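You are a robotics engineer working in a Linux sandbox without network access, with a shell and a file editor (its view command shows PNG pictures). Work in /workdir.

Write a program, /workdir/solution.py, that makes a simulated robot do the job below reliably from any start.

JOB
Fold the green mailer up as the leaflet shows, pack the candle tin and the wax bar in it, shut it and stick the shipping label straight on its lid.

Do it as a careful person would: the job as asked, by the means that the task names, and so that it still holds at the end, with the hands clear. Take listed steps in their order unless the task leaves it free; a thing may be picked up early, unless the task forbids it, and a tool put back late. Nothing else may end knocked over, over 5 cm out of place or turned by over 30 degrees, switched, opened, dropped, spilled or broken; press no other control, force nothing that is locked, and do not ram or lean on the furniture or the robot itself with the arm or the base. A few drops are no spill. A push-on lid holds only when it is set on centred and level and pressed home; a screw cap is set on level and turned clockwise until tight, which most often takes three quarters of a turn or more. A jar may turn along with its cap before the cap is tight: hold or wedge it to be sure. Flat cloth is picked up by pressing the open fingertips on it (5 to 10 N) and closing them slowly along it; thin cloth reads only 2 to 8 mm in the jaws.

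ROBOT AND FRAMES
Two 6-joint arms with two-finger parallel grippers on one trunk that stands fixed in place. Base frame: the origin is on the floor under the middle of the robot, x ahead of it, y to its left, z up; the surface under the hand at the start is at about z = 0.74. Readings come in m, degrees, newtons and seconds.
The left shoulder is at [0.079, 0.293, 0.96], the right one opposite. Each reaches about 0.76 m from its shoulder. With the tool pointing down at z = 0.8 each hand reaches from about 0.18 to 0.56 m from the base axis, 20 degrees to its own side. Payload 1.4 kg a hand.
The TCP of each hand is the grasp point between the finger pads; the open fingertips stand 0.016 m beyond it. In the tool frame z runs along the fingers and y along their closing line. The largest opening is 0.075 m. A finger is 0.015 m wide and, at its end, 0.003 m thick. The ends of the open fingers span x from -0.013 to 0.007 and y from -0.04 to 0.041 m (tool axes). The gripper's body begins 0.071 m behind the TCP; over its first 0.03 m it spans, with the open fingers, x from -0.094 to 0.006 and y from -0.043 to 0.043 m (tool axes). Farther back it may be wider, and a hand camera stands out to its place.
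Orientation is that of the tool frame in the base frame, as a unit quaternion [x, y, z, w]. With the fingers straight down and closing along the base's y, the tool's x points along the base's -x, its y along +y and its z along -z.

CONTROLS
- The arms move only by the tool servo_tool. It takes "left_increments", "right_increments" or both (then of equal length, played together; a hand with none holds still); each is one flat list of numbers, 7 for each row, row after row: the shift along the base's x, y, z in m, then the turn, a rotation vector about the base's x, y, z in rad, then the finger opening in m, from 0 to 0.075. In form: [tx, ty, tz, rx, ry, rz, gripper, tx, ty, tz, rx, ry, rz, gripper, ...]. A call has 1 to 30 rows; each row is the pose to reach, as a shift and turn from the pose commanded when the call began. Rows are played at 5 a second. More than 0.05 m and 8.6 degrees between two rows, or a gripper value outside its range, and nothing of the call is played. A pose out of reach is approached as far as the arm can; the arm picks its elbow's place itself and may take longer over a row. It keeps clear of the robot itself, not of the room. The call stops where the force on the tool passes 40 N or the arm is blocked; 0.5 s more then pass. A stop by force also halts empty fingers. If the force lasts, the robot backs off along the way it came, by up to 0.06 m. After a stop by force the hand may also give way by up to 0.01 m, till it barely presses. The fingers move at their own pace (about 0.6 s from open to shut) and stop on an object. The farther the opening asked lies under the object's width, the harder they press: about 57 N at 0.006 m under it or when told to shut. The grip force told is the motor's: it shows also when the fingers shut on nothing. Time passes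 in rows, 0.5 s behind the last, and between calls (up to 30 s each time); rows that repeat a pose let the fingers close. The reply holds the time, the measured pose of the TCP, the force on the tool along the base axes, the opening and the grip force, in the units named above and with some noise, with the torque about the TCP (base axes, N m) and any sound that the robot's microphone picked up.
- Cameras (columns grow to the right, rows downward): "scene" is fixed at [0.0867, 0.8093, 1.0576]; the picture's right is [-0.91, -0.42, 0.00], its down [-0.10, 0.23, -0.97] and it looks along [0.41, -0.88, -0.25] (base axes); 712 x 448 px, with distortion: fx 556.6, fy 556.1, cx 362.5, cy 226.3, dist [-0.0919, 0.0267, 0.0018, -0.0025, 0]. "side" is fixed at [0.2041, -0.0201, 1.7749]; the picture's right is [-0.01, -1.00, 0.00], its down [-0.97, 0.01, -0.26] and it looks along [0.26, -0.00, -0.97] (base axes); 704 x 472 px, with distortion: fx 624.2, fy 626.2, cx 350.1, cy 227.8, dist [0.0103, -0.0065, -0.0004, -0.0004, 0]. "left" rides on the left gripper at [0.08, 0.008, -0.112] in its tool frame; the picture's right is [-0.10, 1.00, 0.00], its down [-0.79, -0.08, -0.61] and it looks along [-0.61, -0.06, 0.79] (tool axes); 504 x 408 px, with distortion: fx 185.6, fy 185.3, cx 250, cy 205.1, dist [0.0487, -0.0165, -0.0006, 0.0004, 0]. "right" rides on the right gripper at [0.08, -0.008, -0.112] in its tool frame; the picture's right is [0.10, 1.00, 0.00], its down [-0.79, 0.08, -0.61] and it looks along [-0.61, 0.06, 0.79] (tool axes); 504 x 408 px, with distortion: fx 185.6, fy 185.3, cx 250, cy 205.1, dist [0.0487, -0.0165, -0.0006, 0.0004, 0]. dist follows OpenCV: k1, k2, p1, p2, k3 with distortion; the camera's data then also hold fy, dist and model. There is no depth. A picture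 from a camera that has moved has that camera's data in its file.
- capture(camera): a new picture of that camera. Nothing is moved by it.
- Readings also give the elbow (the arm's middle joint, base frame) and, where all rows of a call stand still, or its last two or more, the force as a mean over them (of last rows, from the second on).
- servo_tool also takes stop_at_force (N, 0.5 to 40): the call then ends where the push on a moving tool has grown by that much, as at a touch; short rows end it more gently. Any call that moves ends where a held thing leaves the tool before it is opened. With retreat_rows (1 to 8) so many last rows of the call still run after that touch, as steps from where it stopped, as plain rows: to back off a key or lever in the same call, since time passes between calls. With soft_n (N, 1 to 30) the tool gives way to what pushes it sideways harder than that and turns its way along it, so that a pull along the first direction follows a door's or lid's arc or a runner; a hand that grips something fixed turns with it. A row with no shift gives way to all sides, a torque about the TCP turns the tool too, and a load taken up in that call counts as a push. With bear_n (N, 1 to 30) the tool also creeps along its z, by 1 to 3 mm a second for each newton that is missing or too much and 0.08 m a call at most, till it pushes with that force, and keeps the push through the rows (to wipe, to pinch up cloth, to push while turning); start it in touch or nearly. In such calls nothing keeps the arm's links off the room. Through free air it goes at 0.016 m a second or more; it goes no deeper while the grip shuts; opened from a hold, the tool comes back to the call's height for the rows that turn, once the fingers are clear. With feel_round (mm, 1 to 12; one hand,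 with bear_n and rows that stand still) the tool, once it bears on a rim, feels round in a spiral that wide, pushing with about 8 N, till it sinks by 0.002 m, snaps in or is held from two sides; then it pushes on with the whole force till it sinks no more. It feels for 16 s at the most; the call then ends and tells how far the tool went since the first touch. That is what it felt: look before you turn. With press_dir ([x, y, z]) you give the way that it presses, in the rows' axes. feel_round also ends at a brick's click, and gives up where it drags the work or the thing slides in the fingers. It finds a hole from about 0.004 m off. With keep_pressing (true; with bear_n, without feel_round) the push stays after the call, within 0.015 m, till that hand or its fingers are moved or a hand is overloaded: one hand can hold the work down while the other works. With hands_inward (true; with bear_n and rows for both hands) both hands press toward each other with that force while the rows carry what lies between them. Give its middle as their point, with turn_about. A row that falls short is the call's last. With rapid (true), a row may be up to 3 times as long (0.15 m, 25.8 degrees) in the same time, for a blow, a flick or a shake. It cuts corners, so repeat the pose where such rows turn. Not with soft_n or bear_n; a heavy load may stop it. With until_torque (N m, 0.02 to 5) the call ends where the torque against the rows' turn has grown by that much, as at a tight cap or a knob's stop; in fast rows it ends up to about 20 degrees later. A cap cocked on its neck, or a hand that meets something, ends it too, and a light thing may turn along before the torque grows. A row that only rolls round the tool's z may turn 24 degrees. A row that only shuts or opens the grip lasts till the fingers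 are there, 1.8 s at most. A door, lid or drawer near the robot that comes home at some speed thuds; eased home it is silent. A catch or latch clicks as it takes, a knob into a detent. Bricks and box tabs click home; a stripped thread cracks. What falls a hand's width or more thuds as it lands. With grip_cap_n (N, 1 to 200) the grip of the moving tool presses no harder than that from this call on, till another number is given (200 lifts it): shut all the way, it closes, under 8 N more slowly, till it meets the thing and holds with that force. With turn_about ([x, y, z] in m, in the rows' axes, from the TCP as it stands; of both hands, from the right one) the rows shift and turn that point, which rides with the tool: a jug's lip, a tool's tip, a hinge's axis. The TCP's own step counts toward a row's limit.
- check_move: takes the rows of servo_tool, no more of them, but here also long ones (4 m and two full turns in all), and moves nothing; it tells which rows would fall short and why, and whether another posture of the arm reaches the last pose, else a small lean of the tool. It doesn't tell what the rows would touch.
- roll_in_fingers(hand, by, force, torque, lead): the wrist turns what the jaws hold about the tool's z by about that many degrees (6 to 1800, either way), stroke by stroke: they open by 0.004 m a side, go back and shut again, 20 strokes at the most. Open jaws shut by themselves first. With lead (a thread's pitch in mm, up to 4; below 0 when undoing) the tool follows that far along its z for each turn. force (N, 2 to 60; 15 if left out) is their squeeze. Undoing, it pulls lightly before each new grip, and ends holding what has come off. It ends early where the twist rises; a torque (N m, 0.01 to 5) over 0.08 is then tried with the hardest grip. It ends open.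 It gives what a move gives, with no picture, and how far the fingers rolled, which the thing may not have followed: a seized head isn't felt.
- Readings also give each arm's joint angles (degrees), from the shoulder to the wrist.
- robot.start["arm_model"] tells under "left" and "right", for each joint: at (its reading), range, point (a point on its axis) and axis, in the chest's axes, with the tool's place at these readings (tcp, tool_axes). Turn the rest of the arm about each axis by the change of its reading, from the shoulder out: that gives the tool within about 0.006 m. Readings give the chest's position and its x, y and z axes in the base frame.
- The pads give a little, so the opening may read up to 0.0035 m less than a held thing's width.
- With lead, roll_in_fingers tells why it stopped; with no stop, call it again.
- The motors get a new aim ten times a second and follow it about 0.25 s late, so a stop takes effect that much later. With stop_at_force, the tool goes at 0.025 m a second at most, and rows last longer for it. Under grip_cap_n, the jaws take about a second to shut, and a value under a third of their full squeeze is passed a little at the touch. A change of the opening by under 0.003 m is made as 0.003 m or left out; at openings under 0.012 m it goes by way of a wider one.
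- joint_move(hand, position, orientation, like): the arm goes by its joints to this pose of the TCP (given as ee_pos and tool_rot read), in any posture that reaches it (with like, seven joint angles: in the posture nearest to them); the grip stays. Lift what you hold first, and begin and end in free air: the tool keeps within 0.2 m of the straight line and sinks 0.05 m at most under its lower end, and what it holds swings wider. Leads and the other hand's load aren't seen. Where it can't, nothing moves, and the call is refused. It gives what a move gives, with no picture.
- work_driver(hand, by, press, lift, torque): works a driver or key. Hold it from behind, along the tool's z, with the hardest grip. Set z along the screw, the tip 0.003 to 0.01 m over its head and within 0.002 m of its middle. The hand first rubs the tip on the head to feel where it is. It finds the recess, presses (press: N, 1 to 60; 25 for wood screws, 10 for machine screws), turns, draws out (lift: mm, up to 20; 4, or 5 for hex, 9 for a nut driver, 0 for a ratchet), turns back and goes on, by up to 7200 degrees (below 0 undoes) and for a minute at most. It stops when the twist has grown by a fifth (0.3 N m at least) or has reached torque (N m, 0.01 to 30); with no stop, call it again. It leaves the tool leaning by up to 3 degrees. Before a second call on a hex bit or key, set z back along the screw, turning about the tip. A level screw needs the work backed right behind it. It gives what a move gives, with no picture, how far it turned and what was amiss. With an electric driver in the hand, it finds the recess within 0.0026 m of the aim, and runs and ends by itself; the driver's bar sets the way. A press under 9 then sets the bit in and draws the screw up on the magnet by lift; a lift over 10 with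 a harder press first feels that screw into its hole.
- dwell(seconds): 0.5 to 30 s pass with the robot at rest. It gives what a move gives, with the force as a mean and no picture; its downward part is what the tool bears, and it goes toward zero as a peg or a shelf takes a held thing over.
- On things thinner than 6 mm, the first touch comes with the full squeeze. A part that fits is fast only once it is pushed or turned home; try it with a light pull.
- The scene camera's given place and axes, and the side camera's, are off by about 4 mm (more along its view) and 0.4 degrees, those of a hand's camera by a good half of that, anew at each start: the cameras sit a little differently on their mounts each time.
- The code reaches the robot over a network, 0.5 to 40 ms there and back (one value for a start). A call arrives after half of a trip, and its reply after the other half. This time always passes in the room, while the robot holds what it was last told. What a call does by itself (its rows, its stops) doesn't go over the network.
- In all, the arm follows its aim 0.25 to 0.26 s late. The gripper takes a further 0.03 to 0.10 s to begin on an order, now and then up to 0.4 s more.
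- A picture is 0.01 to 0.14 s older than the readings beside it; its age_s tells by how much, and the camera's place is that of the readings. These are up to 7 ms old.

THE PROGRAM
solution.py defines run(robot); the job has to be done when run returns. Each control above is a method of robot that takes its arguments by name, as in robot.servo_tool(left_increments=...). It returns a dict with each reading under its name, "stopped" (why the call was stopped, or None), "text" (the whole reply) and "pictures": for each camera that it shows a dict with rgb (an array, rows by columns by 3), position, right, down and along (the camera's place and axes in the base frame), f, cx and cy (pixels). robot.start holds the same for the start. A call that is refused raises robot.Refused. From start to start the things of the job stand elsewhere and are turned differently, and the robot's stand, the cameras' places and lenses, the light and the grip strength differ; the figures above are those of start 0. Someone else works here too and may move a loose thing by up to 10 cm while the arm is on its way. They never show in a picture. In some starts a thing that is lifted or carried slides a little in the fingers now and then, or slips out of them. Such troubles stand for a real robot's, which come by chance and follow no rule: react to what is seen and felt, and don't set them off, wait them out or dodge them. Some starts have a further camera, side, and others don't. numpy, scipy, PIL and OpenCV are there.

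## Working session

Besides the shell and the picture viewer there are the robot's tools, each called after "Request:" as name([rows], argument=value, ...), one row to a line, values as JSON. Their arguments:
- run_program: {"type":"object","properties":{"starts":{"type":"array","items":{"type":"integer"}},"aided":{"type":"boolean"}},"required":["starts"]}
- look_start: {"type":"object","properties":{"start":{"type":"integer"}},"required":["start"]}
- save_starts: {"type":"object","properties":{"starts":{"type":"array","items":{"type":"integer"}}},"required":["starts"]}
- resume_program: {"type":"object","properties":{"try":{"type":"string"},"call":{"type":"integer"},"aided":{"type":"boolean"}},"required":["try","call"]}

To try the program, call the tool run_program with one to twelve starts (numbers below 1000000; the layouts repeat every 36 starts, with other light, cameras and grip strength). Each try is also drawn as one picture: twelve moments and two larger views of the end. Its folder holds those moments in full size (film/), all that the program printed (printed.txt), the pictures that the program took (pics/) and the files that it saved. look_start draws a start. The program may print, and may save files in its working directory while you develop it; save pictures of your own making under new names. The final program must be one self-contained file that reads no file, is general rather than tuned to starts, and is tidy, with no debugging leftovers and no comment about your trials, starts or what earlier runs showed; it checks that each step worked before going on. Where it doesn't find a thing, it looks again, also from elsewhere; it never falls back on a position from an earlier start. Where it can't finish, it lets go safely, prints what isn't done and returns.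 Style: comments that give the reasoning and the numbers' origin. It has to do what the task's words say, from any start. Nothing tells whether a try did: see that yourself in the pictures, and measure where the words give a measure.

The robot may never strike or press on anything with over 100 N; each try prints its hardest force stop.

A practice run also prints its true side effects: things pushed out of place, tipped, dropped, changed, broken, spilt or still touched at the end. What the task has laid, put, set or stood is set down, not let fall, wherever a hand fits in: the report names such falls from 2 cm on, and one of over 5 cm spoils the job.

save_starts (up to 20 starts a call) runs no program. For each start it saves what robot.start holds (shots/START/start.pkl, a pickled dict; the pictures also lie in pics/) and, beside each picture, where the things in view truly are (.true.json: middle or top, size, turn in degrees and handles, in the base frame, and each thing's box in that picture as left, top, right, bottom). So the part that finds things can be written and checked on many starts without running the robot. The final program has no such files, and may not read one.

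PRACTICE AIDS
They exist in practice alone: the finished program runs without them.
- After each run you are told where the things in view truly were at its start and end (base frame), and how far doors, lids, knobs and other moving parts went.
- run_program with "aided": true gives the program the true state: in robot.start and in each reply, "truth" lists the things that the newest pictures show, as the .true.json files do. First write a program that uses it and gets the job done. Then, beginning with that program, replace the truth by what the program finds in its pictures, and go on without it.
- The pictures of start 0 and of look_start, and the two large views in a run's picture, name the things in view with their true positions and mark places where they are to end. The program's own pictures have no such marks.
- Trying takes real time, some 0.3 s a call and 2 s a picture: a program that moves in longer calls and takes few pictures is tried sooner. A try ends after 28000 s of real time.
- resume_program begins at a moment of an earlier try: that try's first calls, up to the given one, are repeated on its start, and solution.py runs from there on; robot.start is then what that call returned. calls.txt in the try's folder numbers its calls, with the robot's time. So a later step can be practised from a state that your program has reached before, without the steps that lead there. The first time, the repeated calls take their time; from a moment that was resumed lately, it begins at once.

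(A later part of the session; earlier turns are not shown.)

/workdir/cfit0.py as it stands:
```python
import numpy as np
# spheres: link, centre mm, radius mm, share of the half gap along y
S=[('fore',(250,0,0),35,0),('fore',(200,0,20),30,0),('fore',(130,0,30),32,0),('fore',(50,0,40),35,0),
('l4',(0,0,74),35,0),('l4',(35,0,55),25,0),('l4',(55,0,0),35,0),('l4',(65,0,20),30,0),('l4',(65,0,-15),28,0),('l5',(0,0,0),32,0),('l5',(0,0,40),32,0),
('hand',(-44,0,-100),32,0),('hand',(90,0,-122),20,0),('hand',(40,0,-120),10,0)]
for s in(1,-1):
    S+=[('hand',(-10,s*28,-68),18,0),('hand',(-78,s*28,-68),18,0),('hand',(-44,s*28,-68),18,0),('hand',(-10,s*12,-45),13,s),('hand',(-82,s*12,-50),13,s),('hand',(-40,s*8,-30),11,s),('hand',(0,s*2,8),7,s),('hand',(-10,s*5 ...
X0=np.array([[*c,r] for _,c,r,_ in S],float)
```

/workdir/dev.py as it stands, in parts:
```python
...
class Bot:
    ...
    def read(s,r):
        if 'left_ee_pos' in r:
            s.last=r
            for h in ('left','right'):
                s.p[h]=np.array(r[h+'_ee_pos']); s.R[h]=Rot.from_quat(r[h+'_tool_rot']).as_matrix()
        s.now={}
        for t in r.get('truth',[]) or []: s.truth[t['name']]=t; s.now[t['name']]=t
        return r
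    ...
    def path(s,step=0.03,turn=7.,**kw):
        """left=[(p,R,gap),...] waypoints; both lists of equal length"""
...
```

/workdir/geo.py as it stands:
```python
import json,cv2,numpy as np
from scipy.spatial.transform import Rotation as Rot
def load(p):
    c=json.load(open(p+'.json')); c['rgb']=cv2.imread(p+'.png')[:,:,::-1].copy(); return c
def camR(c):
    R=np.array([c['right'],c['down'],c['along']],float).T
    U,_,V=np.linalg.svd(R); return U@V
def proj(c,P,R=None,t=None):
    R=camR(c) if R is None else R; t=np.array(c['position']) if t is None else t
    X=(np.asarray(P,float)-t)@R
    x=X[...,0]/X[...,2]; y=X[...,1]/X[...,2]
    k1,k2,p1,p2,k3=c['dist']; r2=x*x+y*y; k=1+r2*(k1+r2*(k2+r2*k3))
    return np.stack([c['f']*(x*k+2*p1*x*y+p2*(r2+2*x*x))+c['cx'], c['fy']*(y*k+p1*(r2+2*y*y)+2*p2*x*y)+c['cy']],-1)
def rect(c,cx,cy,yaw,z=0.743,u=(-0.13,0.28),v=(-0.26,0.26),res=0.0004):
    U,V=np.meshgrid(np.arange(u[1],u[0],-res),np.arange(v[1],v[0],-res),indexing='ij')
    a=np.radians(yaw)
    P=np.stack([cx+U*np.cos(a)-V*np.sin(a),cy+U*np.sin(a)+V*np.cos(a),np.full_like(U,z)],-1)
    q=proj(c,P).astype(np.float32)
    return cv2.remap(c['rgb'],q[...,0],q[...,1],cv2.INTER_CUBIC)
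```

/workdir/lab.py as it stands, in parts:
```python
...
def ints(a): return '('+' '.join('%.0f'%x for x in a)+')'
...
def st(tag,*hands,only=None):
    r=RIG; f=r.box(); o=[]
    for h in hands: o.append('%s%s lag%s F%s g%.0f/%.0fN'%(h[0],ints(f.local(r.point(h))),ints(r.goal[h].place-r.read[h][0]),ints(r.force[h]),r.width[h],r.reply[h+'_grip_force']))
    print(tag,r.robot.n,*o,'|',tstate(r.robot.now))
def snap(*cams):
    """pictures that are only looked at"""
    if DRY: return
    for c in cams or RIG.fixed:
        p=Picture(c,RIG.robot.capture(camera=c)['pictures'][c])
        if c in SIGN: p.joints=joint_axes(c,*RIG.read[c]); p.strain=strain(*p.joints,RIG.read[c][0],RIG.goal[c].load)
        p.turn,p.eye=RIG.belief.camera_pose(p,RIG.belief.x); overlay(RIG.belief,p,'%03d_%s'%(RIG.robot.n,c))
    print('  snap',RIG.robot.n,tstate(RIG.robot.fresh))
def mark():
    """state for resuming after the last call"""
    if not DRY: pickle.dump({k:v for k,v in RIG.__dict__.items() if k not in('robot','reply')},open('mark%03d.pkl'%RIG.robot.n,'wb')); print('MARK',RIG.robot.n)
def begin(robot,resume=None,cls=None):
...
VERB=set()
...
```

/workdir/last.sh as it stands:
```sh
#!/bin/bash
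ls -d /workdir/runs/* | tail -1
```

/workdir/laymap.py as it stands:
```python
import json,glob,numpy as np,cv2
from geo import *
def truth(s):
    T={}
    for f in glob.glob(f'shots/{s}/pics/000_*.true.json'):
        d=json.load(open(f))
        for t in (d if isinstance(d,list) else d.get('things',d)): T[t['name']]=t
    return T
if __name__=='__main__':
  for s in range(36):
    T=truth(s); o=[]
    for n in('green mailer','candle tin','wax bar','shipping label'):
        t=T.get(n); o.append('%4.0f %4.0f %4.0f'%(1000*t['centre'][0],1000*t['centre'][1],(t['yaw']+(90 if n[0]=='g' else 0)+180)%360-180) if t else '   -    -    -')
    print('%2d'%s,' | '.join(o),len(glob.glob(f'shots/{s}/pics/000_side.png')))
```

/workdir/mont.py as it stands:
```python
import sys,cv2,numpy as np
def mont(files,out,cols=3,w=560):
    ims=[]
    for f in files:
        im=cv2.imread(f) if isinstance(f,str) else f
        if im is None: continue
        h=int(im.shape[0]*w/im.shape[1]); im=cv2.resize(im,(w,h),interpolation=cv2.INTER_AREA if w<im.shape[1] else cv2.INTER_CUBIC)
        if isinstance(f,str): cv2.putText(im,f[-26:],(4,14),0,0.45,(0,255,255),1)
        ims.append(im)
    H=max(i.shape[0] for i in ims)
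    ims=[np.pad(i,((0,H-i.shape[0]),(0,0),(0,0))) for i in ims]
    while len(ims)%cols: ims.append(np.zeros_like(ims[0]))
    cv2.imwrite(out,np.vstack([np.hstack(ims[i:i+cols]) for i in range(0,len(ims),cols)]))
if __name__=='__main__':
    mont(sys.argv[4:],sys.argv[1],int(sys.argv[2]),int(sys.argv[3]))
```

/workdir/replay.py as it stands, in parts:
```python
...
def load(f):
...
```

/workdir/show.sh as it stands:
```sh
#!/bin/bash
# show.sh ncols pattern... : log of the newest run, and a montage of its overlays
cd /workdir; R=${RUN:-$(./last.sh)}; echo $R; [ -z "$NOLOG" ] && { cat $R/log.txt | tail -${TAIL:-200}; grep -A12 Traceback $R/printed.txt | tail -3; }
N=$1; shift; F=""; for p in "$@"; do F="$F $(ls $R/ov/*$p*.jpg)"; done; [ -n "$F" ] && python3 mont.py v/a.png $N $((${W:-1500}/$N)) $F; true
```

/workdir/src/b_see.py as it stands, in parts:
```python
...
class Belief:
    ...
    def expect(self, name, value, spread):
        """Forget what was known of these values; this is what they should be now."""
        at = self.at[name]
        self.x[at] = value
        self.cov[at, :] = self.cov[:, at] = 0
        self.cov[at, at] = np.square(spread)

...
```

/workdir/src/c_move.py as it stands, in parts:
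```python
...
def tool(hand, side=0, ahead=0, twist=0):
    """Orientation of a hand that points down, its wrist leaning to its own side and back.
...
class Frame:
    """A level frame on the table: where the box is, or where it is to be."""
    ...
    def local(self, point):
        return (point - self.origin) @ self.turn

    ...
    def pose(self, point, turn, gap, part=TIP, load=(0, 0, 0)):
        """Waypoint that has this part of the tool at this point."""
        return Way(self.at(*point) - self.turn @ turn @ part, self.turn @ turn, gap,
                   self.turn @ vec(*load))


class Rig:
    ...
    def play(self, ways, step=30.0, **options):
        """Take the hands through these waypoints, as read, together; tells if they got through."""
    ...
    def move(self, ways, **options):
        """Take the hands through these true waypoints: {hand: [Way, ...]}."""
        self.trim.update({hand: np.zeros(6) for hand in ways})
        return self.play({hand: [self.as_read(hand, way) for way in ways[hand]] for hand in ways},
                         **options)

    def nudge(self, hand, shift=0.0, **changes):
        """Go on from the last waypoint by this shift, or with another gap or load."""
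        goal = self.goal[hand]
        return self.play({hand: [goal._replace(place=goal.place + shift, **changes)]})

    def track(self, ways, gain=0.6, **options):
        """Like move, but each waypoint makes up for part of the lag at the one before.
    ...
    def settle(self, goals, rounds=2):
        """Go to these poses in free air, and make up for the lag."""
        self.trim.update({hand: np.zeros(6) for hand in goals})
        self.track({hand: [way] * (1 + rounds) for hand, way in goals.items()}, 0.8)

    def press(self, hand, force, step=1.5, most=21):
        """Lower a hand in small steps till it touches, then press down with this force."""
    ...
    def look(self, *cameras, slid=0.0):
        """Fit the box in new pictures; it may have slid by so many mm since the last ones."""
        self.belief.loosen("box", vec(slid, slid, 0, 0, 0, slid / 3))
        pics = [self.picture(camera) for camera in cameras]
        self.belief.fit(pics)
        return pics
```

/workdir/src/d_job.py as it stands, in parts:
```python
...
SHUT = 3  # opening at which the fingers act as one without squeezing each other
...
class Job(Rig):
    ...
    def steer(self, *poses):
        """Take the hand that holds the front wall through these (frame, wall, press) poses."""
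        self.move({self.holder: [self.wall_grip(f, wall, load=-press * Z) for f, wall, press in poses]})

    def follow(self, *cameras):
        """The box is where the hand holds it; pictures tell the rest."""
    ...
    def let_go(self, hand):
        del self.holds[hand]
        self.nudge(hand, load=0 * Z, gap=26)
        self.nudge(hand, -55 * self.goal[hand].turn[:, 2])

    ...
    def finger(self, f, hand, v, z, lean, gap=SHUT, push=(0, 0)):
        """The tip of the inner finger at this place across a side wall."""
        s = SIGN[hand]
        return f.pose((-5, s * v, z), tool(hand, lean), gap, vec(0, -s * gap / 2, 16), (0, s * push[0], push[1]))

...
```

```bash
cd /workdir; python3 laymap.py; ls v | head -80 | tr '\n' ' '; ls runs/068_start26 runs/068_start26/film; cat runs/068_start26/printed.txt | tail -40 | cut -c1-400
```

```text
 0  432  -19   -1 |  351  291  -88 |  488  309  -94 |  538 -319  -87 1
 1  480  -19   15 |  321  145  -89 |  619  284  -50 |  607 -335 -103 1
 2  474  -16   12 |  685  241   -6 |  546  280  140 |  536 -326  -71 1
 3  276   21  -12 |  390  376  152 |  567  325  -54 |  455 -239  -81 1
 4  385  -56   13 |  568  266  -43 |  467  167 -134 |  548 -305 -124 1
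 5  376  122   24 |  327  472  -60 |  517  379  -30 |  504 -110 -114 1
 6  364  -62   -9 |  416  229 -107 |  512  225  -37 |  354 -375  -75 1
 7  348   37   23 |  512  335   91 |  416  380  172 |  453 -261 -122 1
 8  342   17    2 |  459  214  176 |  654  278   80 |  354 -405  -58 1
 9  513  -48 -165 |  450  362 -122 |  709  394 -113 |  620 -273  -96 1
10  471   72  -26 |  552  358   -9 |  454  507   42 |  445 -259  -74 1
11  336  -42  -21 |  528  185  -75 |  439  279 -125 |  362 -444  -94 1
12  451  124   28 |  506  386  -77 |  643  379  -54 |  578 -313  -80 1
13  488   45 -152 |  682  336  -88 |  571  271  -94 |  596 -249  -70 1
14  367  -50  -19 |  378  300  -79 |  522  187   23 |  486 -299  -98 1
15  336   -6   12 |  315  319  108 |  437  314  -19 |  477 -394 -105 1
16  478  -36   28 |  428  285   74 |  482  201    0 |  641 -398  -82 1
17  376  -84   27 |  363  270  -69 |  452  159 -151 |  505 -394  -62 1
18  521  -42 -142 |  460  294   82 |  667  323  159 |  584 -333 -108 1
19  296  -57   -4 |  448  355 -129 |  308  245 -166 |  370 -384 -101 1
20  415    4   -5 |  532  243 -123 |  627  405  169 |  454 -318 -105 1
21  461   65   17 |  657  315  -79 |  569  405  -70 |  628 -242  -96 1
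22  482  -71  147 |  447  192   47 |  591  188  -18 |  586 -436  -83 1
23  484  115   -9 |  687  344   28 |  410  361  -93 |  438 -342  -76 1
24  322  174   -2 |  456  513  176 |  540  401   84 |  477 -217  -61 1
25  415  -60   23 |  518  258  145 |  414  225    4 |  578 -348  -69 1
26  326   17    2 |  334  460   85 |  411  292 -117 |  444 -267  -67 1
27  461   63  -11 |  617  277   67 |  476  412 -109 |  573 -211  -86 1
28  408 -121    4 |  355  308 -101 |  644  167 -142 |  564 -400  -80 1
29  378  -41  -22 |  387  238  162 |  492  373 -102 |  520 -300 -106 1
30  389  172   15 |  370  452  -86 |  523  415  -90 |  534 -181  -91 1
31  394 -100  -12 |  453  238  -31 |  627  271 -130 |  531 -342  -79 1
32  462   82  -32 |  432  306   17 |  681  177 -147 |  610 -201  -87 1
33  457  121   10 |  531  355  -22 |  404  436  110 |  568 -283 -100 1
34  416  168    5 |  455  467  -94 |  591  387 -117 |  571 -237  -88 1
35  426 -141   -5 |  451  144  176 |  645  107  -23 |  602 -388 -101 1
a.png b.png m1.png m2.png runs/068_start26:
calls.txt
film
film.png
log.txt
mark141.pkl
mark159.pkl
mark184.pkl
mark195.pkl
mark228.pkl
mark249.pkl
mark272.pkl
ov
pics
printed.txt
solution.py

runs/068_start26/film:
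00_0s.png
01_23s.png
02_41s.png
03_63s.png
04_85s.png
05_103s.png
06_116s.png
07_134s.png
08_170s.png
09_193s.png
10_206s.png
11_247s.png
```

View /workdir/runs/068_start26/film.png

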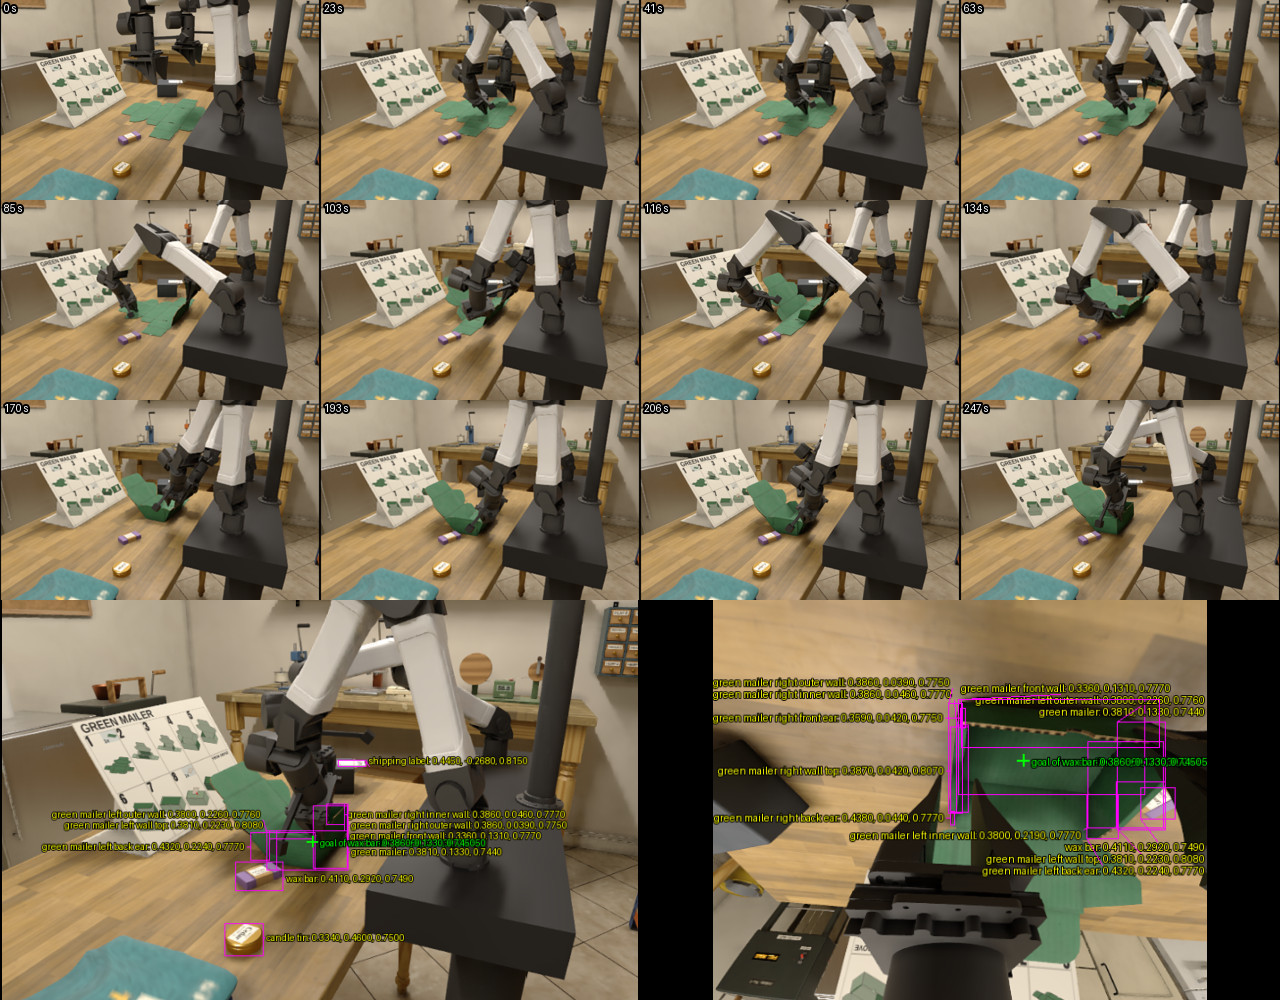

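```bash
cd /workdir
cat >> src/d_job.py <<'EOF'

    def stand_back(self):
        """Push the back wall upright from behind, where its ears snap under the wall tops.

        The lid's crease would give way before that, so the last push is made on the wall itself.
        """
        def behind(wall, high, v=62, off=7, lean=10, force=0):
            along, across = vec(cos(wall), 0, sin(wall)), vec(sin(wall), 0, -cos(wall))
            return self.box().pose(vec(46.5, -v, HALF_CARD) + high * along + off * across,
                                   tool(R, 55, lean), SHUT, load=-force * across)

        self.steer((Frame(350, self.belief["y"]), 90, 5))
        self.follow(R, *self.fixed)
        wall = self.belief["back"]
        self.move({R: [self.finger(self.box(), R, 170, 130, 45), behind(wall, 165, 175, 35)]})
        self.track({R: [behind(wall, 165, 120, 35), behind(wall, 165, 62, 30)]
                    + [behind(angle, 165) for angle in np.linspace(wall, 72, 3)]
                    + [behind(74, high, lean=lean) for high, lean in ((130, 0), (95, -10), (60, -15))]})
        self.nudge(self.holder, load=self.goal[self.holder].load + 5 * self.box().u)
        for angle in (80, 86, 92, 98, 104):
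            self.track({R: [behind(angle, 58, lean=-10, force=7)]}, 0)
EOF
cat > solution.py <<'EOF'
import sys; sys.path.insert(0,'/workdir')
from lab import *
VERB.update(['stand_back'])
def run(robot):
    r=begin(robot,(68,272))
    try:
        r.belief.expect('left wing',33,5)
        r.stand_back(); snap('scene','side',R); mark()
    except Trouble as e: print(e)
EOF
python3 dry.py 26
```

```text
calls 16
```

Request:
resume_program(try="068_start26", call=272, aided=true)

```text
start 26: the program ran to its end; ended at 264 s after 22 calls; force stops 0; side effects: sp mailer front is still touched; sp mailer back is still touched; picture: runs/069_start26/film.png
truly, at the start (base frame, m): green mailer middle [0.326, 0.017, 0.741], turned -88.0 degrees; candle tin middle [0.334, 0.46, 0.75], turned 85.0 degrees; green mailer inside top [0.33, 0.017, 0.743], turned -88.0 degrees; wax bar middle [0.411, 0.292, 0.749], turned -117.0 degrees; shipping label middle [0.444, -0.267, 0.815], turned -67.0 degrees; green mailer left inner wall middle [0.319, 0.211, 0.741], turned to -0.0 degrees (shut 90.0, open 0.0); green mailer right front ear middle [0.254, -0.096, 0.741], turned to -0.0 degrees (shut 90.0, open 0.0); green mailer left wall top middle [0.32, 0.177, 0.741], turned to -0.0 degrees (shut 90.0, open 0.0); green mailer right outer wall middle [0.331, -0.108, 0.741], turned to -0.0 degrees (shut 90.0, open 0.0); green mailer front wall middle [0.249, 0.014, 0.741], turned to 0.0 degrees (shut 90.0, open 0.0); green mailer right wall top middle [0.332, -0.143, 0.741], turned to -0.0 degrees (shut 90.0, open 0.0); green mailer left outer wall middle [0.322, 0.142, 0.741], turned to -0.0 degrees (shut 90.0, open 0.0); green mailer right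 inner wall middle [0.334, -0.177, 0.741], turned to -0.0 degrees (shut 90.0, open 0.0); green mailer right back ear middle [0.407, -0.09, 0.741], turned to 0.0 degrees (shut 90.0, open 0.0); green mailer left front ear middle [0.246, 0.124, 0.741], turned to -0.0 degrees (shut 90.0, open 0.0); green mailer left back ear middle [0.399, 0.13, 0.741], turned to 0.0 degrees (shut 90.0, open 0.0)
truly, at the end (base frame, m): green mailer middle [0.334, 0.13, 0.742], turned -94.0 degrees; candle tin middle [0.334, 0.46, 0.75], turned 85.0 degrees; green mailer inside top [0.338, 0.13, 0.743], turned -94.0 degrees; wax bar middle [0.411, 0.292, 0.749], turned -117.0 degrees; shipping label middle [0.445, -0.268, 0.815], turned -67.0 degrees; green mailer left front ear middle [0.315, 0.222, 0.771], turned to 89.4 degrees (shut 90.0, open 0.0); green mailer right back ear middle [0.353, 0.039, 0.771], turned to 89.4 degrees (shut 90.0, open 0.0); green mailer left wall top middle [0.341, 0.22, 0.805], turned to 80.0 degrees (shut 90.0, open 0.0); green mailer left inner wall middle [0.34, 0.217, 0.775], turned to 99.3 degrees (shut 90.0, open 0.0); green mailer left outer wall middle [0.341, 0.224, 0.774], turned to 89.6 degrees (shut 90.0, open 0.0); green mailer right wall top middle [0.327, 0.04, 0.805], turned to 79.8 degrees (shut 90.0, open 0.0); green mailer right lid wing middle [0.369, 0.023, 0.849], turned to 1.4 degrees (shut 90.0, open 0.0); green mailer right inner wall middle [0.328, 0.044, 0.775], turned to 99.5 degrees (shut 90.0, open 0.0); green mailer right outer wall middle [0.327, 0.037, 0.773], turned to 89.6 degrees (shut 90.0, open 0.0); green mailer front wall middle [0.288, 0.134, 0.773], turned to 91.2 degrees (shut 90.0, open 0.0); green mailer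 back wall middle [0.38, 0.127, 0.773], turned to 91.2 degrees (shut 90.0, open 0.0)
truly, parts that move: green mailer left inner wall turns from 90 (shut) to 0 (open) degrees: -0 at the start, -0 to 104.9 on the way, 99.3 at the end; green mailer right front ear turns from 90 (shut) to 0 (open) degrees: -0 at the start, -0 to 146.9 on the way, 89.4 at the end; green mailer left wall top turns from 90 (shut) to 0 (open) degrees: -0 at the start, -0 to 101.2 on the way, 80 at the end; green mailer right outer wall turns from 90 (shut) to 0 (open) degrees: -0 at the start, -2 to 90.4 on the way, 89.6 at the end; green mailer front wall turns from 90 (shut) to 0 (open) degrees: 0 at the start, 0 to 91.2 on the way, 91.2 at the end; green mailer right wall top turns from 90 (shut) to 0 (open) degrees: -0 at the start, -0.1 to 98.6 on the way, 79.8 at the end; green mailer left outer wall turns from 90 (shut) to 0 (open) degrees: -0 at the start, -0 to 90.5 on the way, 89.6 at the end; green mailer right inner wall turns from 90 (shut) to 0 (open) degrees: -0 at the start, -0 to 108.9 on the way, 99.5 at the end
```

```bash
cd /workdir; ./show.sh 3
```

```text
/workdir/runs/069_start26
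  see 276 follow:70 380  err(2 2 -1 0 -1 0) Lfe=89 Rtop=80 Ltop=80 Lin=99 Lout=90 F=90 Rbe=89 Rin=99 Rout=90 Rfe=89 (349 135 0 1 1)
 t 278 r(180 -122 103) F(-6 -2 2) Lbe=89 B=48
 t 279 r(177 -64 107) F(-6 -3 2) 
 t 280 r(160 -64 114) F(5 1 -2) lid=3
 t 281 r(137 -63 137) F(7 1 -2) B=57
 t 282 r(106 -62 157) F(6 -0 -1) lid=6 B=68 Lwing=31
 t 283 r(94 -60 129) F(-4 -3 2) 
 t 284 r(82 -60 93) F(-4 -2 2) B=71
 t 285 r(69 -61 57) F(-5 -2 1) 
 t 287 r(55 -63 54) F(9 1 -3) B=76 (343 131 2 1 -3)
 t 288 r(50 -63 54) F(11 1 -4) (340 130 2 1 -4)
 t 289 r(46 -63 53) F(10 0 -3) (336 130 0 0 -4)
 t 290 r(42 -63 53) F(12 -1 -3) (333 130 0 0 -4)
 t 291 r(31 -63 51) F(9 2 -3) B=91
  snap 294 
MARK 294
```

```bash
cd /workdir; NOLOG=1 ./show.sh 3 292 293 294
```

```text
/workdir/runs/069_start26
```

View /workdir/v/a.png

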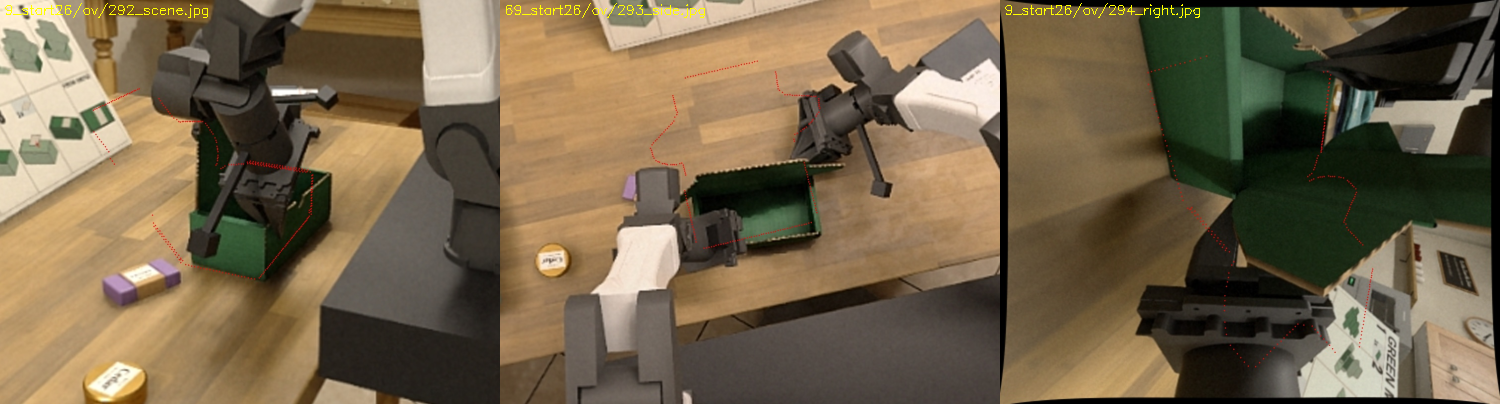

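```bash
cd /workdir; python3 - <<'EOF'
s=open('src/d_job.py').read()
s=s.replace('''            self.track({R: [behind(angle, 58, lean=-10, force=7)]}, 0)
''','''            self.track({R: [behind(angle, 58, lean=-10, force=7)]}, 0)
        self.leave_back()

    def leave_back(self):
        self.nudge(self.holder, load=-3 * Z)
        self.move({R: [self.box().pose(point, tool(R, 55, -5), SHUT) for point in ((65, -66, 60), (75, -150, 110))]})
        self.belief.expect("back", 91, 1)
        self.belief.expect("lid", 0, 4)
        self.follow(R, *self.fixed)

    def at_wing(self, hand, wing, gap, reach=30, lid=0, up=56, off=0):
        """The near fingertip on the outer face of a wing; the far one is behind the lid."""
        s = SIGN[hand]
        point = vec(-reach * sin(wing) + off * cos(wing), s * (82.5 + reach * cos(wing) + off * sin(wing)), up)
        return self.box().pose(vec(45, 0, 64.5) + rot(-lid * Y) @ point, tool(hand, 55, 0.7 * lid, 90), gap,
                               vec(-6, -s * gap / 2, 16))

    def crease_wing(self, hand):
        """Push a wing round, then pinch it flat against the lid, so that it stays well folded."""
        self.settle({hand: self.at_wing(hand, 0, 20, off=25)}, 1)
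        self.track({hand: [self.at_wing(hand, wing, gap, off=4) for wing, gap in (
            (0, 20), (30, 30), (60, 45), (90, 48), (120, 42), (145, 32), (165, 20), (174, 10))]})
        self.play({hand: [self.goal[hand]._replace(gap=0)]}, grip_cap_n=12)
        st('pinch', hand)  #dbg
        self.track({hand: [self.at_wing(hand, wing, gap, off=4) for wing, gap in ((150, 32), (120, 44), (90, 50), (60, 50))]})
''')
open('src/d_job.py','w').write(s)
EOF
cat > solution.py <<'EOF'
import sys; sys.path.insert(0,'/workdir')
from lab import *
VERB.update(['crease_wing'])
def run(robot):
    r=begin(robot,(69,294))
    try:
        r.leave_back(); mark(); r.crease_wing(R); snap('scene','side',R); mark()
    except Trouble as e: print(e)
EOF
python3 dry.py 26
```

```text
calls 17
```

Request:
resume_program(try="069_start26", call=294, aided=true)

```text
start 26: the program ran to its end; ended at 286 s after 23 calls; force stops 0; side effects: sp mailer front is still touched; picture: runs/070_start26/film.png
truly, at the start (base frame, m): green mailer middle [0.326, 0.017, 0.741], turned -88.0 degrees; candle tin middle [0.334, 0.46, 0.75], turned 85.0 degrees; green mailer inside top [0.33, 0.017, 0.743], turned -88.0 degrees; wax bar middle [0.411, 0.292, 0.749], turned -117.0 degrees; shipping label middle [0.444, -0.267, 0.815], turned -67.0 degrees; green mailer left inner wall middle [0.319, 0.211, 0.741], turned to -0.0 degrees (shut 90.0, open 0.0); green mailer right front ear middle [0.254, -0.096, 0.741], turned to -0.0 degrees (shut 90.0, open 0.0); green mailer left wall top middle [0.32, 0.177, 0.741], turned to -0.0 degrees (shut 90.0, open 0.0); green mailer right outer wall middle [0.331, -0.108, 0.741], turned to -0.0 degrees (shut 90.0, open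 0.0); green mailer front wall middle [0.249, 0.014, 0.741], turned to 0.0 degrees (shut 90.0, open 0.0); green mailer right wall top middle [0.332, -0.143, 0.741], turned to -0.0 degrees (shut 90.0, open 0.0); green mailer left outer wall middle [0.322, 0.142, 0.741], turned to -0.0 degrees (shut 90.0, open 0.0); green mailer right inner wall middle [0.334, -0.177, 0.741], turned to -0.0 degrees (shut 90.0, open 0.0); green mailer right back ear middle [0.407, -0.09, 0.741], turned to 0.0 degrees (shut 90.0, open 0.0); green mailer left front ear middle [0.246, 0.124, 0.741], turned to -0.0 degrees (shut 90.0, open 0.0); green mailer left back ear middle [0.399, 0.13, 0.741], turned to 0.0 degrees (shut 90.0, open 0.0)
truly, at the end (base frame, m): green mailer middle [0.345, 0.135, 0.741], turned -89.0 degrees; candle tin middle [0.334, 0.46, 0.75], turned 85.0 degrees; green mailer inside top [0.349, 0.135, 0.743], turned -89.0 degrees; wax bar middle [0.411, 0.292, 0.749], turned -117.0 degrees; shipping label middle [0.445, -0.268, 0.815], turned -67.0 degrees; green mailer left front ear middle [0.318, 0.225, 0.771], turned to 89.4 degrees (shut 90.0, open 0.0); green mailer right lid wing middle [0.368, 0.054, 0.848], turned to 90.4 degrees (shut 90.0, open 0.0); green mailer left wall top middle [0.344, 0.225, 0.805], turned to 80.0 degrees (shut 90.0, open 0.0); green mailer left inner wall middle [0.344, 0.222, 0.775], turned to 99.2 degrees (shut 90.0, open 0.0); green mailer left outer wall middle [0.344, 0.229, 0.773], turned to 89.6 degrees (shut 90.0, open 0.0); green mailer front wall middle [0.299, 0.135, 0.773], turned to 90.8 degrees (shut 90.0, open 0.0); green mailer right wall top middle [0.346, 0.045, 0.805], turned to 79.8 degrees (shut 90.0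, open 0.0); green mailer left back ear middle [0.37, 0.226, 0.771], turned to 89.4 degrees (shut 90.0, open 0.0); green mailer right back ear middle [0.372, 0.045, 0.771], turned to 89.4 degrees (shut 90.0, open 0.0); green mailer right outer wall middle [0.346, 0.042, 0.773], turned to 89.6 degrees (shut 90.0, open 0.0); green mailer right inner wall middle [0.346, 0.049, 0.775], turned to 99.5 degrees (shut 90.0, open 0.0)
truly, parts that move: green mailer left inner wall turns from 90 (shut) to 0 (open) degrees: -0 at the start, -0 to 99.3 on the way, 99.2 at the end; green mailer right front ear turns from 90 (shut) to 0 (open) degrees: -0 at the start, -0 to 89.4 on the way, 89.4 at the end; green mailer left wall top turns from 90 (shut) to 0 (open) degrees: -0 at the start, -0 to 80.2 on the way, 80 at the end; green mailer right outer wall turns from 90 (shut) to 0 (open) degrees: -0 at the start, -0 to 89.7 on the way, 89.6 at the end; green mailer front wall turns from 90 (shut) to 0 (open) degrees: 0 at the start, 0 to 91.2 on the way, 90.8 at the end; green mailer right wall top turns from 90 (shut) to 0 (open) degrees: -0 at the start, -0 to 79.8 on the way, 79.8 at the end; green mailer left outer wall turns from 90 (shut) to 0 (open) degrees: -0 at the start, -0 to 89.7 on the way, 89.6 at the end; green mailer right inner wall turns from 90 (shut) to 0 (open) degrees: -0 at the start, -0 to 99.5 on the way, 99.5 at the end
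```

```bash
cd /workdir; ./show.sh 3
```

```text
/workdir/runs/070_start26
  see 299 follow:70 265  err(-0 3 -0 0 -0 1) Lfe=89 Ltop=80 Lin=99 Lout=90 F=91 Lbe=89 Lwing=31 B=91 lid=2 Rtop=80 Rbe=89 (342 133 -0 0 -1)
MARK 299
 t 300 r(77 -118 114) F(2 1 -2) 
 t 301 r(78 -116 115) F(0 0 -2) 
 t 302 r(60 -116 115) F(4 1 -1) Rwing=4 Rout=90
 t 303 r(54 -115 115) F(5 0 -1) Rwing=9
 t 304 r(48 -108 114) F(2 -4 -1) Rwing=30
 t 305 r(38 -92 114) F(-2 -4 0) Rwing=76 Rin=100
 t 306 r(34 -75 116) F(-4 -4 0) Rwing=104
 t 307 r(37 -62 118) F(-5 -4 1) Rwing=125 (345 135 -0 0 1)
 t 308 r(43 -56 118) F(-2 -2 2) Rwing=147
 t 309 r(45 -55 118) F(1 -2 3) Rwing=166
pinch 310 r(47 -55 118) lag(-2 3 -1) F(-1 -5 2) g6/15N | Rwing=172
 t 311 r(44 -60 114) F(1 1 -1) Rwing=136
 t 312 r(40 -74 114) F(3 3 -2) Rwing=108
 t 313 r(41 -89 116) F(4 2 -2) Rwing=90
 t 314 r(48 -103 116) F(4 3 -1) 
  snap 317 
MARK 317
```

```bash
cd /workdir
cat > crops.py <<'EOF'
import json,glob,sys,numpy as np,cv2
rows=[]
for name in ('wax bar','candle tin','shipping label'):
  for cam in ('scene','left' if name[0]!='s' else 'right'):
    row=[]
    for s in map(int,sys.argv[1:]):
        d=json.load(open(f'shots/{s}/pics/000_{cam}.true.json')); d=d if isinstance(d,list) else d.get('things',d)
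        t=[t for t in d if t['name']==name]; im=cv2.imread(f'shots/{s}/pics/000_{cam}.png'); c=np.zeros((110,150,3),np.uint8)
        if t:
            k=[k for k in t[0] if 'box' in k][0]; l,tp,r,b=t[0][k]; c=cv2.resize(cv2.getRectSubPix(im,(90,66),((l+r)/2,(tp+b)/2)),(150,110),interpolation=cv2.INTER_CUBIC)
        row.append(c)
    rows.append(np.hstack(row))
cv2.imwrite('v/a.png',np.vstack(rows)); print(t)
EOF
python3 crops.py 0 1 2 5 9 13 19 24 28 35
```

```text
Traceback (most recent call last):
  File "/workdir/crops.py", line 10, in <module>
    k=[k for k in t[0] if 'box' in k][0]; l,tp,r,b=t[0][k]; c=cv2.resize(cv2.getRectSubPix(im,(90,66),((l+r)/2,(tp+b)/2)),(150,110),interpolation=cv2.INTER_CUBIC)
      ~~~~~~~~~~~~~~~~~~~~~~~~~~~~~~~^^^
IndexError: list index out of range
```

View /workdir/v/a.png

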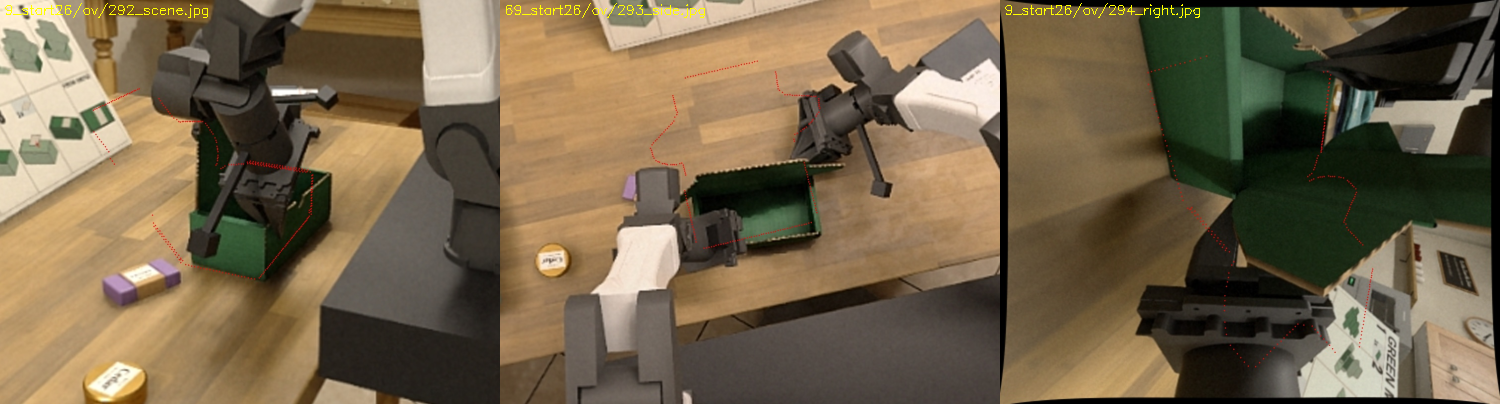

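```bash
cd /workdir; python3 -c "
from laymap import *
T=truth(26)
for n in ('wax bar','candle tin','shipping label','green mailer inside'): print(T[n])
print([k for k in T if 'mailer' not in k])"; sed -i "s/k=\[k for k in t\[0\] if 'box' in k\]\[0\]/k=[k for k in t[0] if isinstance(t[0][k],list) and len(t[0][k])==4][-1]/; s/; print(t)//" crops.py; python3 crops.py 0 1 2 5 9 13 19 24 28 35
```

```text
{'name': 'wax bar', 'centre': [0.411, 0.292, 0.749], 'size': [0.076, 0.04, 0.018], 'yaw': -117.0, 'tilt': 0, 'foot_top_z': [0.74, 0.758], 'box': [247, 168, 288, 198]}
{'name': 'candle tin', 'centre': [0.334, 0.46, 0.75], 'size': [0.054, 0.054, 0.02], 'yaw': 85.0, 'tilt': 0, 'foot_top_z': [0.74, 0.76], 'box': [343, 116, 381, 151]}
{'name': 'shipping label', 'centre': [0.444, -0.267, 0.815], 'size': [0.056, 0.078, 0.0], 'yaw': -67.0, 'tilt': 0, 'foot_top_z': [0.815, 0.816], 'box': [-15, 243, 3, 264]}
{'name': 'green mailer inside', 'top': [0.33, 0.017, 0.743], 'size': [0.142, 0.066], 'yaw': -88.0}
['candle tin', 'wax bar', 'shipping label']Traceback (most recent call last):
  File "/workdir/crops.py", line 10, in <module>
    k=[k for k in t[0] if isinstance(t[0][k],list) and len(t[0][k])==4][-1]; l,tp,r,b=t[0][k]; c=cv2.resize(cv2.getRectSubPix(im,(90,66),((l+r)/2,(tp+b)/2)),(150,110),interpolation=cv2.INTER_CUBIC)
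      ~~~~~~~~~~~~~~~~~~~~~~~~~~~~~~~~~~~~~~~~~~~~~~~~~~~~~~~~~~~~~~~~~^^^^
IndexError: list index out of range
```

```bash
cd /workdir; sed -i "s/        if t:/        if t and t[0].get('box'):/" crops.py; python3 crops.py 0 1 2 5 9 13 19 24 28 35
```

```text
(no output)
```

View /workdir/v/a.png

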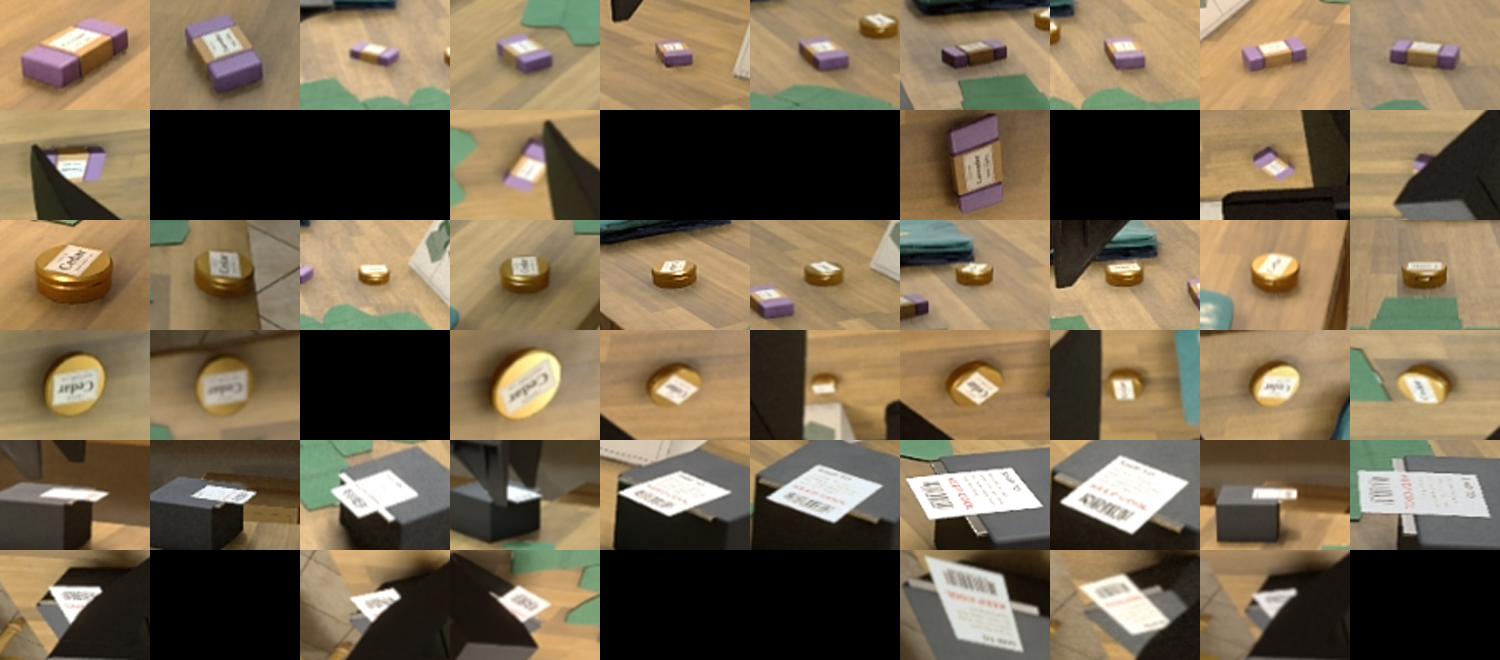

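```bash
cd /workdir; cat >> src/d_job.py <<'EOF'

    def pick(self, spot, width):
        """Take a thing up with the left hand, which leans as it will have to in the box."""
        def grip(z, gap):
            return spot.pose((2, 0, z), tool(L, 0, PACKING), gap)

        self.move({L: [grip(110, 75), grip(45, 75)]})
        self.track({L: [grip(z, min(width + 24, 75)) for z in (45, 25, 10, 9)]})
        self.play({L: [self.goal[L]._replace(gap=0)]}, grip_cap_n=20)
        st('pick', L)  #dbg
        self.track({L: [grip(z, 0) for z in (30, 105)]})

    def place(self, v, width):
        def grip(u, z, gap=0):
            return self.box().pose((u, v, z), tool(L, 0, PACKING), gap)

        self.track({L: [grip(-25, 110)]})
        self.look(L, *self.fixed, slid=3)
        self.track({L: [grip(4, z) for z in (95, 90, 70, 45, 22)]})
        self.press(L, 1)
        st('down', L)  #dbg
        self.nudge(L, gap=width + 7)
        self.track({L: [grip(2, 35, width + 7), grip(-10, 70, width + 7), grip(-30, 110, width + 7)]})
        self.look(L, *self.fixed, slid=5)
EOF
sed -i 's/^CORNER = vec(6, 0, 16).*/&\nPACKING = 37  # lean at which the hand, flaring out behind the fingertips, fits between wall and lid/' src/d_job.py
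cat >> lab.py <<'EOF'
def true_spot(name,yaw=None):
    from laymap import truth
    os.chdir('/workdir'); t=TRUTH.get(name) or truth(26)[name]; os.chdir(HERE)
    return Frame(1000*t['centre'][0],1000*t['centre'][1],t['yaw'] if yaw is None else yaw)
HERE=os.getcwd()
def things():
    f=RIG.box()
    print('  things',*['%s%s y%.0f t%.0f'%(n[:3],ints(f.local(1000*vec(*t['centre']))),t['yaw']-f.yaw,t['tilt']) for n,t in RIG.robot.now.items() if n in('wax bar','candle tin','shipping label')])
EOF
cat > solution.py <<'EOF'
import sys; sys.path.insert(0,'/workdir')
from lab import *
VERB.update(['place','pick'])
def run(robot):
    r=begin(robot,(70,299))
    try:
        r.move({R:[Frame(330,-230).pose((0,0,160),tool(R,20),SHUT)]})
        r.steer((Frame(370,40),91,3)); r.follow(); r.let_go(L); r.move({L:[Frame(320,200).pose((0,0,130),tool(L,10,20,20),75)]}); r.look(L,*r.fixed,slid=4); mark()
        r.pick(true_spot('candle tin',25),54); r.place(-28,54); things(); mark()
        r.pick(true_spot('wax bar',63),40); r.place(35,40); things(); mark()
    except Trouble as e: print(e)
EOF
python3 dry.py 26
```

```text
DRY pick:367 {'bl': (3, 6, '')}
DRY place:377 {'bl': (0, 15, '')}
DRY place:383 {'bl': (-5, 1, '')}
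DRY place:377 {'bl': (1, 9, '')}
DRY place:383 {'bl': (-4, 1, '')}
calls 69
```

```bash
cd /workdir; sed -i 's/Frame(370,40)/Frame(395,40)/; s/,25),54)/,45),54)/' solution.py; sed -i 's/grip(-25, 110)/grip(-15, 110)/; s/grip(-30, 110, width/grip(-15, 110, width/; s/grip(-10, 70, width/grip(-5, 70, width/' src/d_job.py; python3 dry.py 26
```

```text
calls 69
```

Request:
resume_program(try="070_start26", call=299, aided=true)

```text
start 26: the program ran to its end; ended at 332 s after 75 calls; force stops 0; side effects: none; picture: runs/071_start26/film.png
truly, at the start (base frame, m): green mailer middle [0.326, 0.017, 0.741], turned -88.0 degrees; candle tin middle [0.334, 0.46, 0.75], turned 85.0 degrees; green mailer inside top [0.33, 0.017, 0.743], turned -88.0 degrees; wax bar middle [0.411, 0.292, 0.749], turned -117.0 degrees; shipping label middle [0.444, -0.267, 0.815], turned -67.0 degrees; green mailer left inner wall middle [0.319, 0.211, 0.741], turned to -0.0 degrees (shut 90.0, open 0.0); green mailer right front ear middle [0.254, -0.096, 0.741], turned to -0.0 degrees (shut 90.0, open 0.0); green mailer left wall top middle [0.32, 0.177, 0.741], turned to -0.0 degrees (shut 90.0, open 0.0); green mailer right outer wall middle [0.331, -0.108, 0.741], turned to -0.0 degrees (shut 90.0, open 0.0); green mailer front wall middle [0.249, 0.014, 0.741], turned to 0.0 degrees (shut 90.0, open 0.0); green mailer right wall top middle [0.332, -0.143, 0.741], turned to -0.0 degrees (shut 90.0, open 0.0); green mailer left outer wall middle [0.322, 0.142, 0.741], turned to -0.0 degrees (shut 90.0, open 0.0); green mailer right inner wall middle [0.334, -0.177, 0.741], turned to -0.0 degrees (shut 90.0, open 0.0); green mailer right back ear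 middle [0.407, -0.09, 0.741], turned to 0.0 degrees (shut 90.0, open 0.0); green mailer left front ear middle [0.246, 0.124, 0.741], turned to -0.0 degrees (shut 90.0, open 0.0); green mailer left back ear middle [0.399, 0.13, 0.741], turned to 0.0 degrees (shut 90.0, open 0.0)
truly, at the end (base frame, m): green mailer middle [0.398, 0.062, 0.741], turned -97.0 degrees; candle tin middle [0.397, 0.027, 0.753], turned 32.0 degrees; green mailer inside top [0.402, 0.062, 0.743], turned -97.0 degrees; wax bar middle [0.408, 0.094, 0.752], turned 175.0 degrees; shipping label middle [0.445, -0.268, 0.815], turned -67.0 degrees; green mailer lid middle [0.444, 0.057, 0.849], turned to 0.1 degrees (shut 90.0, open 0.0); green mailer left wall top middle [0.408, 0.152, 0.805], turned to 80.0 degrees (shut 90.0, open 0.0); green mailer left lid wing middle [0.446, 0.16, 0.849], turned to 24.6 degrees (shut 90.0, open 0.0); green mailer front wall middle [0.352, 0.068, 0.773], turned to 90.7 degrees (shut 90.0, open 0.0); green mailer tuck flap middle [0.444, 0.057, 0.922], turned to -0.2 degrees (shut 90.0, open 0.0); green mailer left inner wall middle [0.408, 0.148, 0.775], turned to 99.2 degrees (shut 90.0, open 0.0); green mailer left outer wall middle [0.409, 0.155, 0.773], turned to 89.6 degrees (shut 90.0, open 0.0); green mailer back wall middle [0.444, 0.057, 0.773], turned to 90.1 degrees (shut 90.0, open 0.0); green mailer right wall top middle [0.387, -0.027, 0.805], turned to 79.8 degrees (shut 90.0, open 0.0); green mailer right inner wall middle [0.388, -0.023, 0.775], turned to 99.4 degrees (shut 90.0, open 0.0); green mailer right lid wing middle [0.431, -0.047, 0.849], turned to 1.4 degrees (shut 90.0, open 0.0)
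truly, parts that move: green mailer left inner wall turns from 90 (shut) to 0 (open) degrees: -0 at the start, -0 to 99.3 on the way, 99.2 at the end; green mailer right front ear turns from 90 (shut) to 0 (open) degrees: -0 at the start, -0 to -0 on the way, -0 at the end; green mailer left wall top turns from 90 (shut) to 0 (open) degrees: -0 at the start, -0 to 80 on the way, 80 at the end; green mailer right outer wall turns from 90 (shut) to 0 (open) degrees: -0 at the start, -0 to 89.7 on the way, 89.6 at the end; green mailer front wall turns from 90 (shut) to 0 (open) degrees: 0 at the start, 0 to 91.2 on the way, 90.7 at the end; green mailer right wall top turns from 90 (shut) to 0 (open) degrees: -0 at the start, -0 to 79.8 on the way, 79.8 at the end; green mailer left outer wall turns from 90 (shut) to 0 (open) degrees: -0 at the start, -0 to 89.7 on the way, 89.6 at the end; green mailer right inner wall turns from 90 (shut) to 0 (open) degrees: -0 at the start, -0 to 99.5 on the way, 99.4 at the end
```

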